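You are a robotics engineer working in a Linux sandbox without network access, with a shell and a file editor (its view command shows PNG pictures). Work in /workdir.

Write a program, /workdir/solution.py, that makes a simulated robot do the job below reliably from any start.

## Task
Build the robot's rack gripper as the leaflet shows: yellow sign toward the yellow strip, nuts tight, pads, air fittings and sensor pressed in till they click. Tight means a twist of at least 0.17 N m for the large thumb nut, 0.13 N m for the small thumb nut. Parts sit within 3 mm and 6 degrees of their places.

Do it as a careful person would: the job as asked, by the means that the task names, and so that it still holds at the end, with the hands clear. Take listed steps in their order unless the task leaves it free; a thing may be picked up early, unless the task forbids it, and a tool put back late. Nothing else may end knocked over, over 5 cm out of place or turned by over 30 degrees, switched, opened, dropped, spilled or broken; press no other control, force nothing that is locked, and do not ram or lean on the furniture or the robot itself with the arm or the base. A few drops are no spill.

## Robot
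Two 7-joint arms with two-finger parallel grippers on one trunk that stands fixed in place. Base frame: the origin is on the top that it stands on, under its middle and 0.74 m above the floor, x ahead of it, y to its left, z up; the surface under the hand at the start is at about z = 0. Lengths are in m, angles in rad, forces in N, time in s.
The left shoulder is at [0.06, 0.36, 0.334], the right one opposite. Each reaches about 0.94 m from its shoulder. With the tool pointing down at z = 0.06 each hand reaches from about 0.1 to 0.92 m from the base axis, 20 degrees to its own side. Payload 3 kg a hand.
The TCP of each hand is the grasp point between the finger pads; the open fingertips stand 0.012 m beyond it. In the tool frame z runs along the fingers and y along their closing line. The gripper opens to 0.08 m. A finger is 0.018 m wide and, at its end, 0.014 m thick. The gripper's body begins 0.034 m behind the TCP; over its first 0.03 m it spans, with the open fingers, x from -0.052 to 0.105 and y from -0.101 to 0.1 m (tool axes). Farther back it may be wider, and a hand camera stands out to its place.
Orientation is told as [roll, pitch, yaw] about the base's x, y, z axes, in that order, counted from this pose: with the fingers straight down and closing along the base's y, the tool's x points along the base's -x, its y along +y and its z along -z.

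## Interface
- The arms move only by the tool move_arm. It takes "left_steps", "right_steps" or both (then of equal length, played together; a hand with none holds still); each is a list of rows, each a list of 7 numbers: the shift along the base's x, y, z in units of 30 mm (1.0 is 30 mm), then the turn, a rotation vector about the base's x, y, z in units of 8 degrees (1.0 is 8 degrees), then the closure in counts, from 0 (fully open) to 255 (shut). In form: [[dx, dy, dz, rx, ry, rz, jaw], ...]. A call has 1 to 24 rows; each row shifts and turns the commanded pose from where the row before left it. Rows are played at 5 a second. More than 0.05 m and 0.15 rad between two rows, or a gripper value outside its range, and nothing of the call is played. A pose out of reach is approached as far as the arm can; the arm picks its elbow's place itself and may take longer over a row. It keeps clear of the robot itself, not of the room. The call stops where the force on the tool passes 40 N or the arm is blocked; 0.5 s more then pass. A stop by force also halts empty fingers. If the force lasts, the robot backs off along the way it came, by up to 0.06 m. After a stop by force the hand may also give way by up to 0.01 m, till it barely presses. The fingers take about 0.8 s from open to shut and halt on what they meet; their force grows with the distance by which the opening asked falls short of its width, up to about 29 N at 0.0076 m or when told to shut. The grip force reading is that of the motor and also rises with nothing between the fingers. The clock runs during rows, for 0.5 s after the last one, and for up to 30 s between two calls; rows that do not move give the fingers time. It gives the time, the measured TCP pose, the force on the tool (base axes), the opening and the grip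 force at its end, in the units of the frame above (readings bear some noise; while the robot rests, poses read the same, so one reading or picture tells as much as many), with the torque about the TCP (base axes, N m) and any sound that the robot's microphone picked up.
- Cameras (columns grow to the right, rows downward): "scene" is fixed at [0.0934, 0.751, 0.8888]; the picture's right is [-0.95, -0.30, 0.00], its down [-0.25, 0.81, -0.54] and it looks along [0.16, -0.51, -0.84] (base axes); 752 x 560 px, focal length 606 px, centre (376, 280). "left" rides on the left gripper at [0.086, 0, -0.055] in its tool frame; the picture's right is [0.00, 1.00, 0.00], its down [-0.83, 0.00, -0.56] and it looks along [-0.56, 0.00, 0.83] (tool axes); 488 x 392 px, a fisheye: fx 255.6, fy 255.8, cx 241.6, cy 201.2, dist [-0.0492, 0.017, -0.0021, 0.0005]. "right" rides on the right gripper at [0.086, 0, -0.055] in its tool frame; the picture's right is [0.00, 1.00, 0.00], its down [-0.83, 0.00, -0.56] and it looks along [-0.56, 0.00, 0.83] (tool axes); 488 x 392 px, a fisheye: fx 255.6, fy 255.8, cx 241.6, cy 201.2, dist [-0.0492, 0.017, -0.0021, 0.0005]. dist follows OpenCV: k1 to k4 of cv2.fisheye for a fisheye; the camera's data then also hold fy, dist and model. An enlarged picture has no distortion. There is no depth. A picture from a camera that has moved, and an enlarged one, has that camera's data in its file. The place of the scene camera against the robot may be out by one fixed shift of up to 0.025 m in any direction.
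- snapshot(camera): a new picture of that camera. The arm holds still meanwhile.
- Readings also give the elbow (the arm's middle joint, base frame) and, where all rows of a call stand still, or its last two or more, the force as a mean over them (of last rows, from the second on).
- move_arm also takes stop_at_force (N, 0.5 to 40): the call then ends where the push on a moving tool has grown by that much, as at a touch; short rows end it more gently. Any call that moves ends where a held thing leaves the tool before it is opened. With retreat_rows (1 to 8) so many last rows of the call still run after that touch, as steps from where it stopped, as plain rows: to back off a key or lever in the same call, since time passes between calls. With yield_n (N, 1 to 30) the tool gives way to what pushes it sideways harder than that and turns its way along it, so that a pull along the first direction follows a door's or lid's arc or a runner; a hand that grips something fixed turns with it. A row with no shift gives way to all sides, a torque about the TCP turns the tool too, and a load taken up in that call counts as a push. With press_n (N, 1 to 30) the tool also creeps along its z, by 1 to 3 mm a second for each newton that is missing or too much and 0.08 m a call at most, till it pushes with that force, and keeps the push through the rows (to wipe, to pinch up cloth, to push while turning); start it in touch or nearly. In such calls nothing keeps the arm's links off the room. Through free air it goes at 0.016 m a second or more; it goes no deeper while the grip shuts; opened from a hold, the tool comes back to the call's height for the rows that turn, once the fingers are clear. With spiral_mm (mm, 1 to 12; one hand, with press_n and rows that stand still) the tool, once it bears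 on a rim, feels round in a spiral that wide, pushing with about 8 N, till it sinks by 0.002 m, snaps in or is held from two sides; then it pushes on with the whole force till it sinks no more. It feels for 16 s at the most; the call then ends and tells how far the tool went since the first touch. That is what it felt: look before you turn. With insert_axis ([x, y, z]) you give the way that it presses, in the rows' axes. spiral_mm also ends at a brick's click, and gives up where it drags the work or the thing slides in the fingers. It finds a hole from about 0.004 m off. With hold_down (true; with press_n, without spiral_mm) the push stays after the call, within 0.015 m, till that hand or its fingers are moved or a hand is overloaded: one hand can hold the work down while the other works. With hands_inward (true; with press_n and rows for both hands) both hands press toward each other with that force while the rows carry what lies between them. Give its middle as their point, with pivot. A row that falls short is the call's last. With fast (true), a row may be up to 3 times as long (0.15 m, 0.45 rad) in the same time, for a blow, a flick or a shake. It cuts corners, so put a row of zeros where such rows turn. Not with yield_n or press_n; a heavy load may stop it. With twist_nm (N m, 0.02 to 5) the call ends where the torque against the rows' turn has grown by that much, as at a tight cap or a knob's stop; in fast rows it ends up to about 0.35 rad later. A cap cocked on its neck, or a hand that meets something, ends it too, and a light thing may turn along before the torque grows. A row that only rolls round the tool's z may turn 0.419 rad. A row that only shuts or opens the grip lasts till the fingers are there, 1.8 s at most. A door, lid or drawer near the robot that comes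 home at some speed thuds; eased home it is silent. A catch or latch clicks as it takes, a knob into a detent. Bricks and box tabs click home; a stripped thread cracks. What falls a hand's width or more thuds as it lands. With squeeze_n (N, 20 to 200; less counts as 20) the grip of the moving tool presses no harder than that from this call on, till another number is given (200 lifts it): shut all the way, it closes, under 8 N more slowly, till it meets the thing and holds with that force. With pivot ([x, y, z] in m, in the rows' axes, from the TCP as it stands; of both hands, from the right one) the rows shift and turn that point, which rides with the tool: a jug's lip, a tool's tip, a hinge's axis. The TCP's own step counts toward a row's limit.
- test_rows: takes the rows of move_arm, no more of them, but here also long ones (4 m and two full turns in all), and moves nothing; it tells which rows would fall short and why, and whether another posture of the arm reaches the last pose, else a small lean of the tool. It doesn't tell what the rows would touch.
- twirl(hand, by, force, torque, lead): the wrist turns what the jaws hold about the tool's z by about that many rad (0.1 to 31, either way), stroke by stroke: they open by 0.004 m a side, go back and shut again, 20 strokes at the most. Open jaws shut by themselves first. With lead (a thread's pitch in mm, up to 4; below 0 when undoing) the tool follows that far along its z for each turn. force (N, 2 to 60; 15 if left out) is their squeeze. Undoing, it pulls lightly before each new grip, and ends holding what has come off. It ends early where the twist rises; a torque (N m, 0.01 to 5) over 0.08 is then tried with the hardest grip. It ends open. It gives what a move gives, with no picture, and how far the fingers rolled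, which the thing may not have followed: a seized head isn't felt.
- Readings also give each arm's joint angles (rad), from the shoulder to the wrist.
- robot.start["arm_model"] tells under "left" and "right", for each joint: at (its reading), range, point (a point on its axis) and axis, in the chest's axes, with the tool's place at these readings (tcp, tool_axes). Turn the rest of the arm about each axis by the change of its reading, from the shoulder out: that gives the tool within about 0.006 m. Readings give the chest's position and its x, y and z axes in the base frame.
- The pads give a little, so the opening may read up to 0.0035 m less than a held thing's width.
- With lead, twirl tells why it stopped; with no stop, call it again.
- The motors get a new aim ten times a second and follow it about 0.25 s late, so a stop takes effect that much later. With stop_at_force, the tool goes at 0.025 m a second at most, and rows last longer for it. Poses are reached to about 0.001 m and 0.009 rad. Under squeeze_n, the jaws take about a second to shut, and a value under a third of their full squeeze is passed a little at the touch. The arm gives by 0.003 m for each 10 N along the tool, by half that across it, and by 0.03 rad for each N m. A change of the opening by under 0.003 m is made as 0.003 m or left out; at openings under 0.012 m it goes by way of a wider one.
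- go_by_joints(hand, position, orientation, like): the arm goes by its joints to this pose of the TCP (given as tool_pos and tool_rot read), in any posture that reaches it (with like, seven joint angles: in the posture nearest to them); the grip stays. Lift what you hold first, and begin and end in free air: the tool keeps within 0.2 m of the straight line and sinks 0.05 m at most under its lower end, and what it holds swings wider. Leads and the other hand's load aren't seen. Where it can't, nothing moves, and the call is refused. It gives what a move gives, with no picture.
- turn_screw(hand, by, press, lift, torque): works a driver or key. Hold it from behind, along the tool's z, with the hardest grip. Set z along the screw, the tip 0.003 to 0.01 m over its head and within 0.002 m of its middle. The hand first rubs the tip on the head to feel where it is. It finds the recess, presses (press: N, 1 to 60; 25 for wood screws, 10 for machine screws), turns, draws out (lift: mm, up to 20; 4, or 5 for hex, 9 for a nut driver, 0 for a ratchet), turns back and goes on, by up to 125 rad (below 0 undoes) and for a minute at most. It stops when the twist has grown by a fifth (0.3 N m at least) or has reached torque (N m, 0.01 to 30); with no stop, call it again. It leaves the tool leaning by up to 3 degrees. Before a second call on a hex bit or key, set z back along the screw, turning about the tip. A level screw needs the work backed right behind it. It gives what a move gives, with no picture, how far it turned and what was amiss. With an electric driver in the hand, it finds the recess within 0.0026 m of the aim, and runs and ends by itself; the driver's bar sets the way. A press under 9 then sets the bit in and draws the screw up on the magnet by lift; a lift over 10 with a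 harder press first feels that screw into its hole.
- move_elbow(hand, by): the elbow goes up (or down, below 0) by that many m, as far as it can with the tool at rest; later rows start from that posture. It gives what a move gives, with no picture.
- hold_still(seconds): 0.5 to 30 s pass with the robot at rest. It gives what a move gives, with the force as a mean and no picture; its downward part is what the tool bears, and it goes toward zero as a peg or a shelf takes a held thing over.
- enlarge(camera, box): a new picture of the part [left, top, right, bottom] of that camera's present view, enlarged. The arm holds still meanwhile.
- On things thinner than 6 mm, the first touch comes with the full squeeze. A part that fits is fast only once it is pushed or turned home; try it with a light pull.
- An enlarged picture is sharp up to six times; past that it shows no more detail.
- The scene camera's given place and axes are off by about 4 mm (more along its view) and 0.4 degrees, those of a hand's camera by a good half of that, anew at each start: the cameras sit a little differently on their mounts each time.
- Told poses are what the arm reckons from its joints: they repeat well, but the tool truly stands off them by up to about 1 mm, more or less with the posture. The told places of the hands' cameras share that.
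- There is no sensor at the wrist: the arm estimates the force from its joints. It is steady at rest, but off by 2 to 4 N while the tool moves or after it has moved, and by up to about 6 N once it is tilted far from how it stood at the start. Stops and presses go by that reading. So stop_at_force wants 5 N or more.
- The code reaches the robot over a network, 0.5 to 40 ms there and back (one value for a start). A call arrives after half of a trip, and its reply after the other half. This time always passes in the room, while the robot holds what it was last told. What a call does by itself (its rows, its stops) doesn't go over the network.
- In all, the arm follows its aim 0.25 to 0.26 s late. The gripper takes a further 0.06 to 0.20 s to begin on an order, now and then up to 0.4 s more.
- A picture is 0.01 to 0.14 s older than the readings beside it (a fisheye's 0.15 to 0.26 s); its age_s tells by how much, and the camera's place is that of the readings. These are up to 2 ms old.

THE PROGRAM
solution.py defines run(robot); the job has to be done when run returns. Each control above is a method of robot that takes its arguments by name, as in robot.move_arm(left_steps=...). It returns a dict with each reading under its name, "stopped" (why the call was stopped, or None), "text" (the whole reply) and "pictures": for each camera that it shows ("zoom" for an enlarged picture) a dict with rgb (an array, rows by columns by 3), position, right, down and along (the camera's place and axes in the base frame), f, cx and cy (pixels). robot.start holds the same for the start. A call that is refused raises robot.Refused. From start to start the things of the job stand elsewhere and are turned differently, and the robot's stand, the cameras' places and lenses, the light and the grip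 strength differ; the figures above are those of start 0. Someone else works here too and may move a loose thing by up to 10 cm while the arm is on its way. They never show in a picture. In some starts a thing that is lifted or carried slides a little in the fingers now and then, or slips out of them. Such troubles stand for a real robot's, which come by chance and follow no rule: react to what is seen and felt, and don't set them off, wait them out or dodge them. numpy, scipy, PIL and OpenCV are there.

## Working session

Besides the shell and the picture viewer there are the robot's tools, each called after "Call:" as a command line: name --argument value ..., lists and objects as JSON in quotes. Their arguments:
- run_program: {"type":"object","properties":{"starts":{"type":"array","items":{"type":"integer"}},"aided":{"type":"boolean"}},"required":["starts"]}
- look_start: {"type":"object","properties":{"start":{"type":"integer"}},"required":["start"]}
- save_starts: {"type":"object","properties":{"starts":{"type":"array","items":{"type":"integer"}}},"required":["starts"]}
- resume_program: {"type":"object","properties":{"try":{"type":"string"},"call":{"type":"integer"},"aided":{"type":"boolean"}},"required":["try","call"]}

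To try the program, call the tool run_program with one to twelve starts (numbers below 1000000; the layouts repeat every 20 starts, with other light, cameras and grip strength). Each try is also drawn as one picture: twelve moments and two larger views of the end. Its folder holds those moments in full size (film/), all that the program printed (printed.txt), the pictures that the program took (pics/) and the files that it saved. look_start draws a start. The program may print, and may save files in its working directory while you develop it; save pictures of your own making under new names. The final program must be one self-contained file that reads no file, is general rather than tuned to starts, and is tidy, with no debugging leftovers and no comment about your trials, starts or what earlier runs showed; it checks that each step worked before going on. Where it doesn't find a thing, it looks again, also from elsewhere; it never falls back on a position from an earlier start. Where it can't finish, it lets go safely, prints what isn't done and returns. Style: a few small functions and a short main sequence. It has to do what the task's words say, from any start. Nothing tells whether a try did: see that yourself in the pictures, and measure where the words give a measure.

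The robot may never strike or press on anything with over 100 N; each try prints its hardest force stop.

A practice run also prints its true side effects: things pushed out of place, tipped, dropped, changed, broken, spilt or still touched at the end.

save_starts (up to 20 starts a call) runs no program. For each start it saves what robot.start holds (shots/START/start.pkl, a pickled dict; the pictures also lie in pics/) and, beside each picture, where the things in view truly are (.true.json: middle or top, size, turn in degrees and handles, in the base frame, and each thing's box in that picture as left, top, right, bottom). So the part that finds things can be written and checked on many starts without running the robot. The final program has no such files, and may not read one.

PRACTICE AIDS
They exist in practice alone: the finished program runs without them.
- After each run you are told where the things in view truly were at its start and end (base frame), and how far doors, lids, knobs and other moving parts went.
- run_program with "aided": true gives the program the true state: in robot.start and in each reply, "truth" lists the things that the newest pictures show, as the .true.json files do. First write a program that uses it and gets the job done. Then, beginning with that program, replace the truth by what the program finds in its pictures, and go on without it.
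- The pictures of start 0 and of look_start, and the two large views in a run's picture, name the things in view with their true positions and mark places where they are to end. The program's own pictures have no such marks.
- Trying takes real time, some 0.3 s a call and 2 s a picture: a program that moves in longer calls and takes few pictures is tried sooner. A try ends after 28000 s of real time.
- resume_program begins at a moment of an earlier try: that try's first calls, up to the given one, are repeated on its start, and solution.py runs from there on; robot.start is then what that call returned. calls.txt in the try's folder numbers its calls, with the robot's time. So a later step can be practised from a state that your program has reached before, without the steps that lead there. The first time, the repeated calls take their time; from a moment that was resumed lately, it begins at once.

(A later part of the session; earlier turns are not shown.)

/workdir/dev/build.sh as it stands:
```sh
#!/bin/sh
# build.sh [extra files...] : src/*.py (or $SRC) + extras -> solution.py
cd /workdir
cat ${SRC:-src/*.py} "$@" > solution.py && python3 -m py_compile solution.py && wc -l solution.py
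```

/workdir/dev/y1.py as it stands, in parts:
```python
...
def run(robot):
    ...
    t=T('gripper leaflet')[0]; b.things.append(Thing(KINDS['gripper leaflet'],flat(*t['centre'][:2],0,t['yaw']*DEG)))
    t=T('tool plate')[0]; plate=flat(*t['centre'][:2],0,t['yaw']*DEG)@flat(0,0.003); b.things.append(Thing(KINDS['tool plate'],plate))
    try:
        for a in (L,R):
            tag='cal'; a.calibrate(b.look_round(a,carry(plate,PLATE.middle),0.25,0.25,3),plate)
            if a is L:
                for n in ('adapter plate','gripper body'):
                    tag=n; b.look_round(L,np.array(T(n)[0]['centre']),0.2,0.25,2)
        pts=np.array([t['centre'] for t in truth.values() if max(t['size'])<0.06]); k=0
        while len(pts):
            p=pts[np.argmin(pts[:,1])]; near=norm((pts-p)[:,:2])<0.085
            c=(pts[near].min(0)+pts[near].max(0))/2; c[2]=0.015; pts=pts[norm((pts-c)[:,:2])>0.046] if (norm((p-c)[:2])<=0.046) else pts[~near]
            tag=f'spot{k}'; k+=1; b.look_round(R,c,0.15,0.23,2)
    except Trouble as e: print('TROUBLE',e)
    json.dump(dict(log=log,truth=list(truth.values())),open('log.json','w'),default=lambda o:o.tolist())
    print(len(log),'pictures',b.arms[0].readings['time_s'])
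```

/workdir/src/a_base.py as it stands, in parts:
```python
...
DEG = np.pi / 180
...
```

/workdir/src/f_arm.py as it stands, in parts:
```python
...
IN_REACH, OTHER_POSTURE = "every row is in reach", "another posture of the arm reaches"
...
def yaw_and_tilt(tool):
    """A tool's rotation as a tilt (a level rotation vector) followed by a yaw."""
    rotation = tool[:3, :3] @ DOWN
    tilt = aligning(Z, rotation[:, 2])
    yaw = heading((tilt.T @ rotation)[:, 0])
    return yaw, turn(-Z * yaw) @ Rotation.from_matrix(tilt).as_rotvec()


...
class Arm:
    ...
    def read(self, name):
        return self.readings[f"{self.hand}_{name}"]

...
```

View /workdir/dev/a.png

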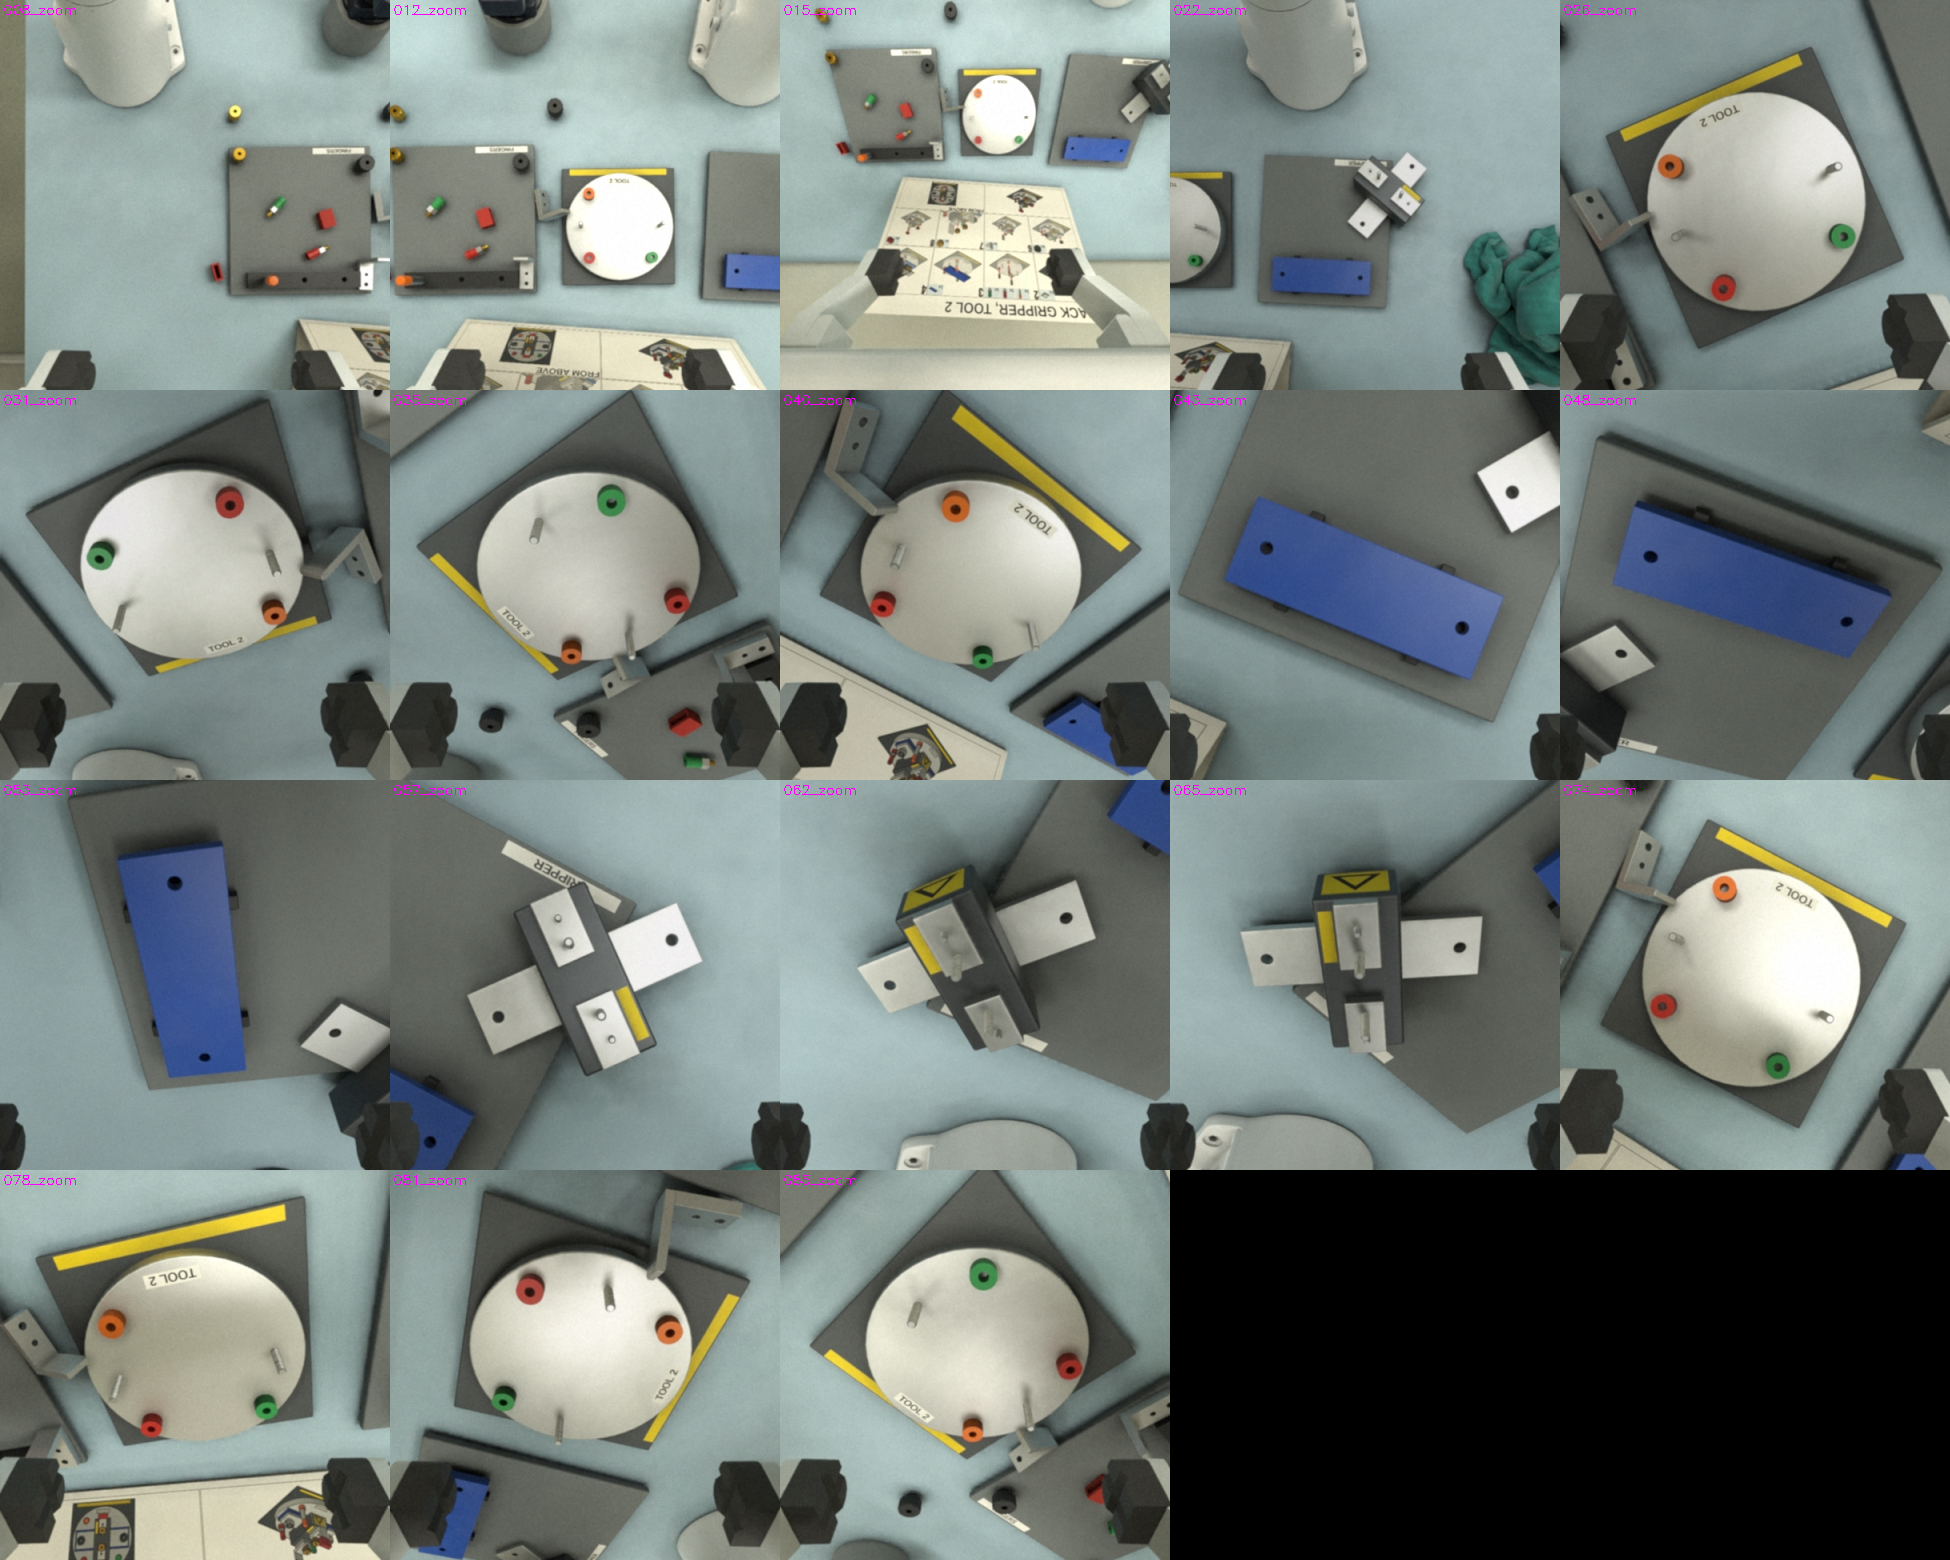

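```bash
cd /workdir && cat > dev/trace.py <<'EOF'

import sys, pickle, json
np.set_printoptions(precision=1, suppress=True, linewidth=220)
TRACE = open("trace.txt", "w", buffering=1)
def tr(*a): print(*a, file=TRACE)
def fmt(T):
    y, t = yaw_and_tilt(T); return f"{T[:3,3]*1000} y{y/DEG:.0f} t{(t[:2]/DEG).round().astype(int)}"
def show(at): return f"{at[:3,3]*1000} rpy {Rotation.from_matrix(at[:3,:3]).as_euler('xyz',degrees=True)}"
def _stack():
    f, names = sys._getframe(2), []
    while f and f.f_code.co_name != "run":
        if f.f_code.co_name not in ("play", "call", "<genexpr>", "<listcomp>", "<lambda>", "_call", "_test"): names.append(f.f_code.co_name)
        f = f.f_back
    return ">".join(names[:4][::-1])
NCALL = [0]
def _wrap():
    call, test = Arm.call, Arm.test
    def _call(self, control, **kw):
        NCALL[0] += 1
        try: r = call(self, control, **kw)
        except Trouble as e: tr(NCALL[0], _stack(), control, "REFUSED", e, kw); raise
        opt = {k: v for k, v in kw.items() if not k.endswith("_steps") and k not in ("hand", "camera", "box")}
        n = len(kw.get(self.hand + "_steps", []))
        extra = [l for l in r["text"].split("\n") if not l.startswith(("left_", "right_", "time_s", "chest", "left joints", "right joints", "stops so", "truth", "stopped"))]
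        if control == "enlarge": tr(NCALL[0], f"{r['time_s']:.0f}s", _stack(), "PIC"); return r
        tr(NCALL[0], f"{r['time_s']:.0f}s", _stack(), self.hand[0], n or control, opt or "", fmt(self.tool), "F", np.array(self.read("force")), "Tz", self.read("wrist_torque")[2],
           f"gap {self.gap*1000:.1f}", "q", self.joints if "travel" in _stack() else "", ("STOP " + r["stopped"][:110]) if r["stopped"] else "", " ".join(extra)[:200])
        return r
    def _test(self, path):
        NCALL[0] += 1; t = test(self, path)
        if IN_REACH not in t: tr(NCALL[0], _stack(), "TEST", len(path), fmt(path[-1]), t[:330].replace("\n", " "))
        return t
    Arm.call, Arm.test = _call, _test
_wrap()
EOF
sed -i "s/if max(t\['size'\])<0.06/if max(t.get('size',[1]))<0.06/" dev/y1.py && dev/build.sh dev/trace.py dev/y1.py
```

```text
981 solution.py
```

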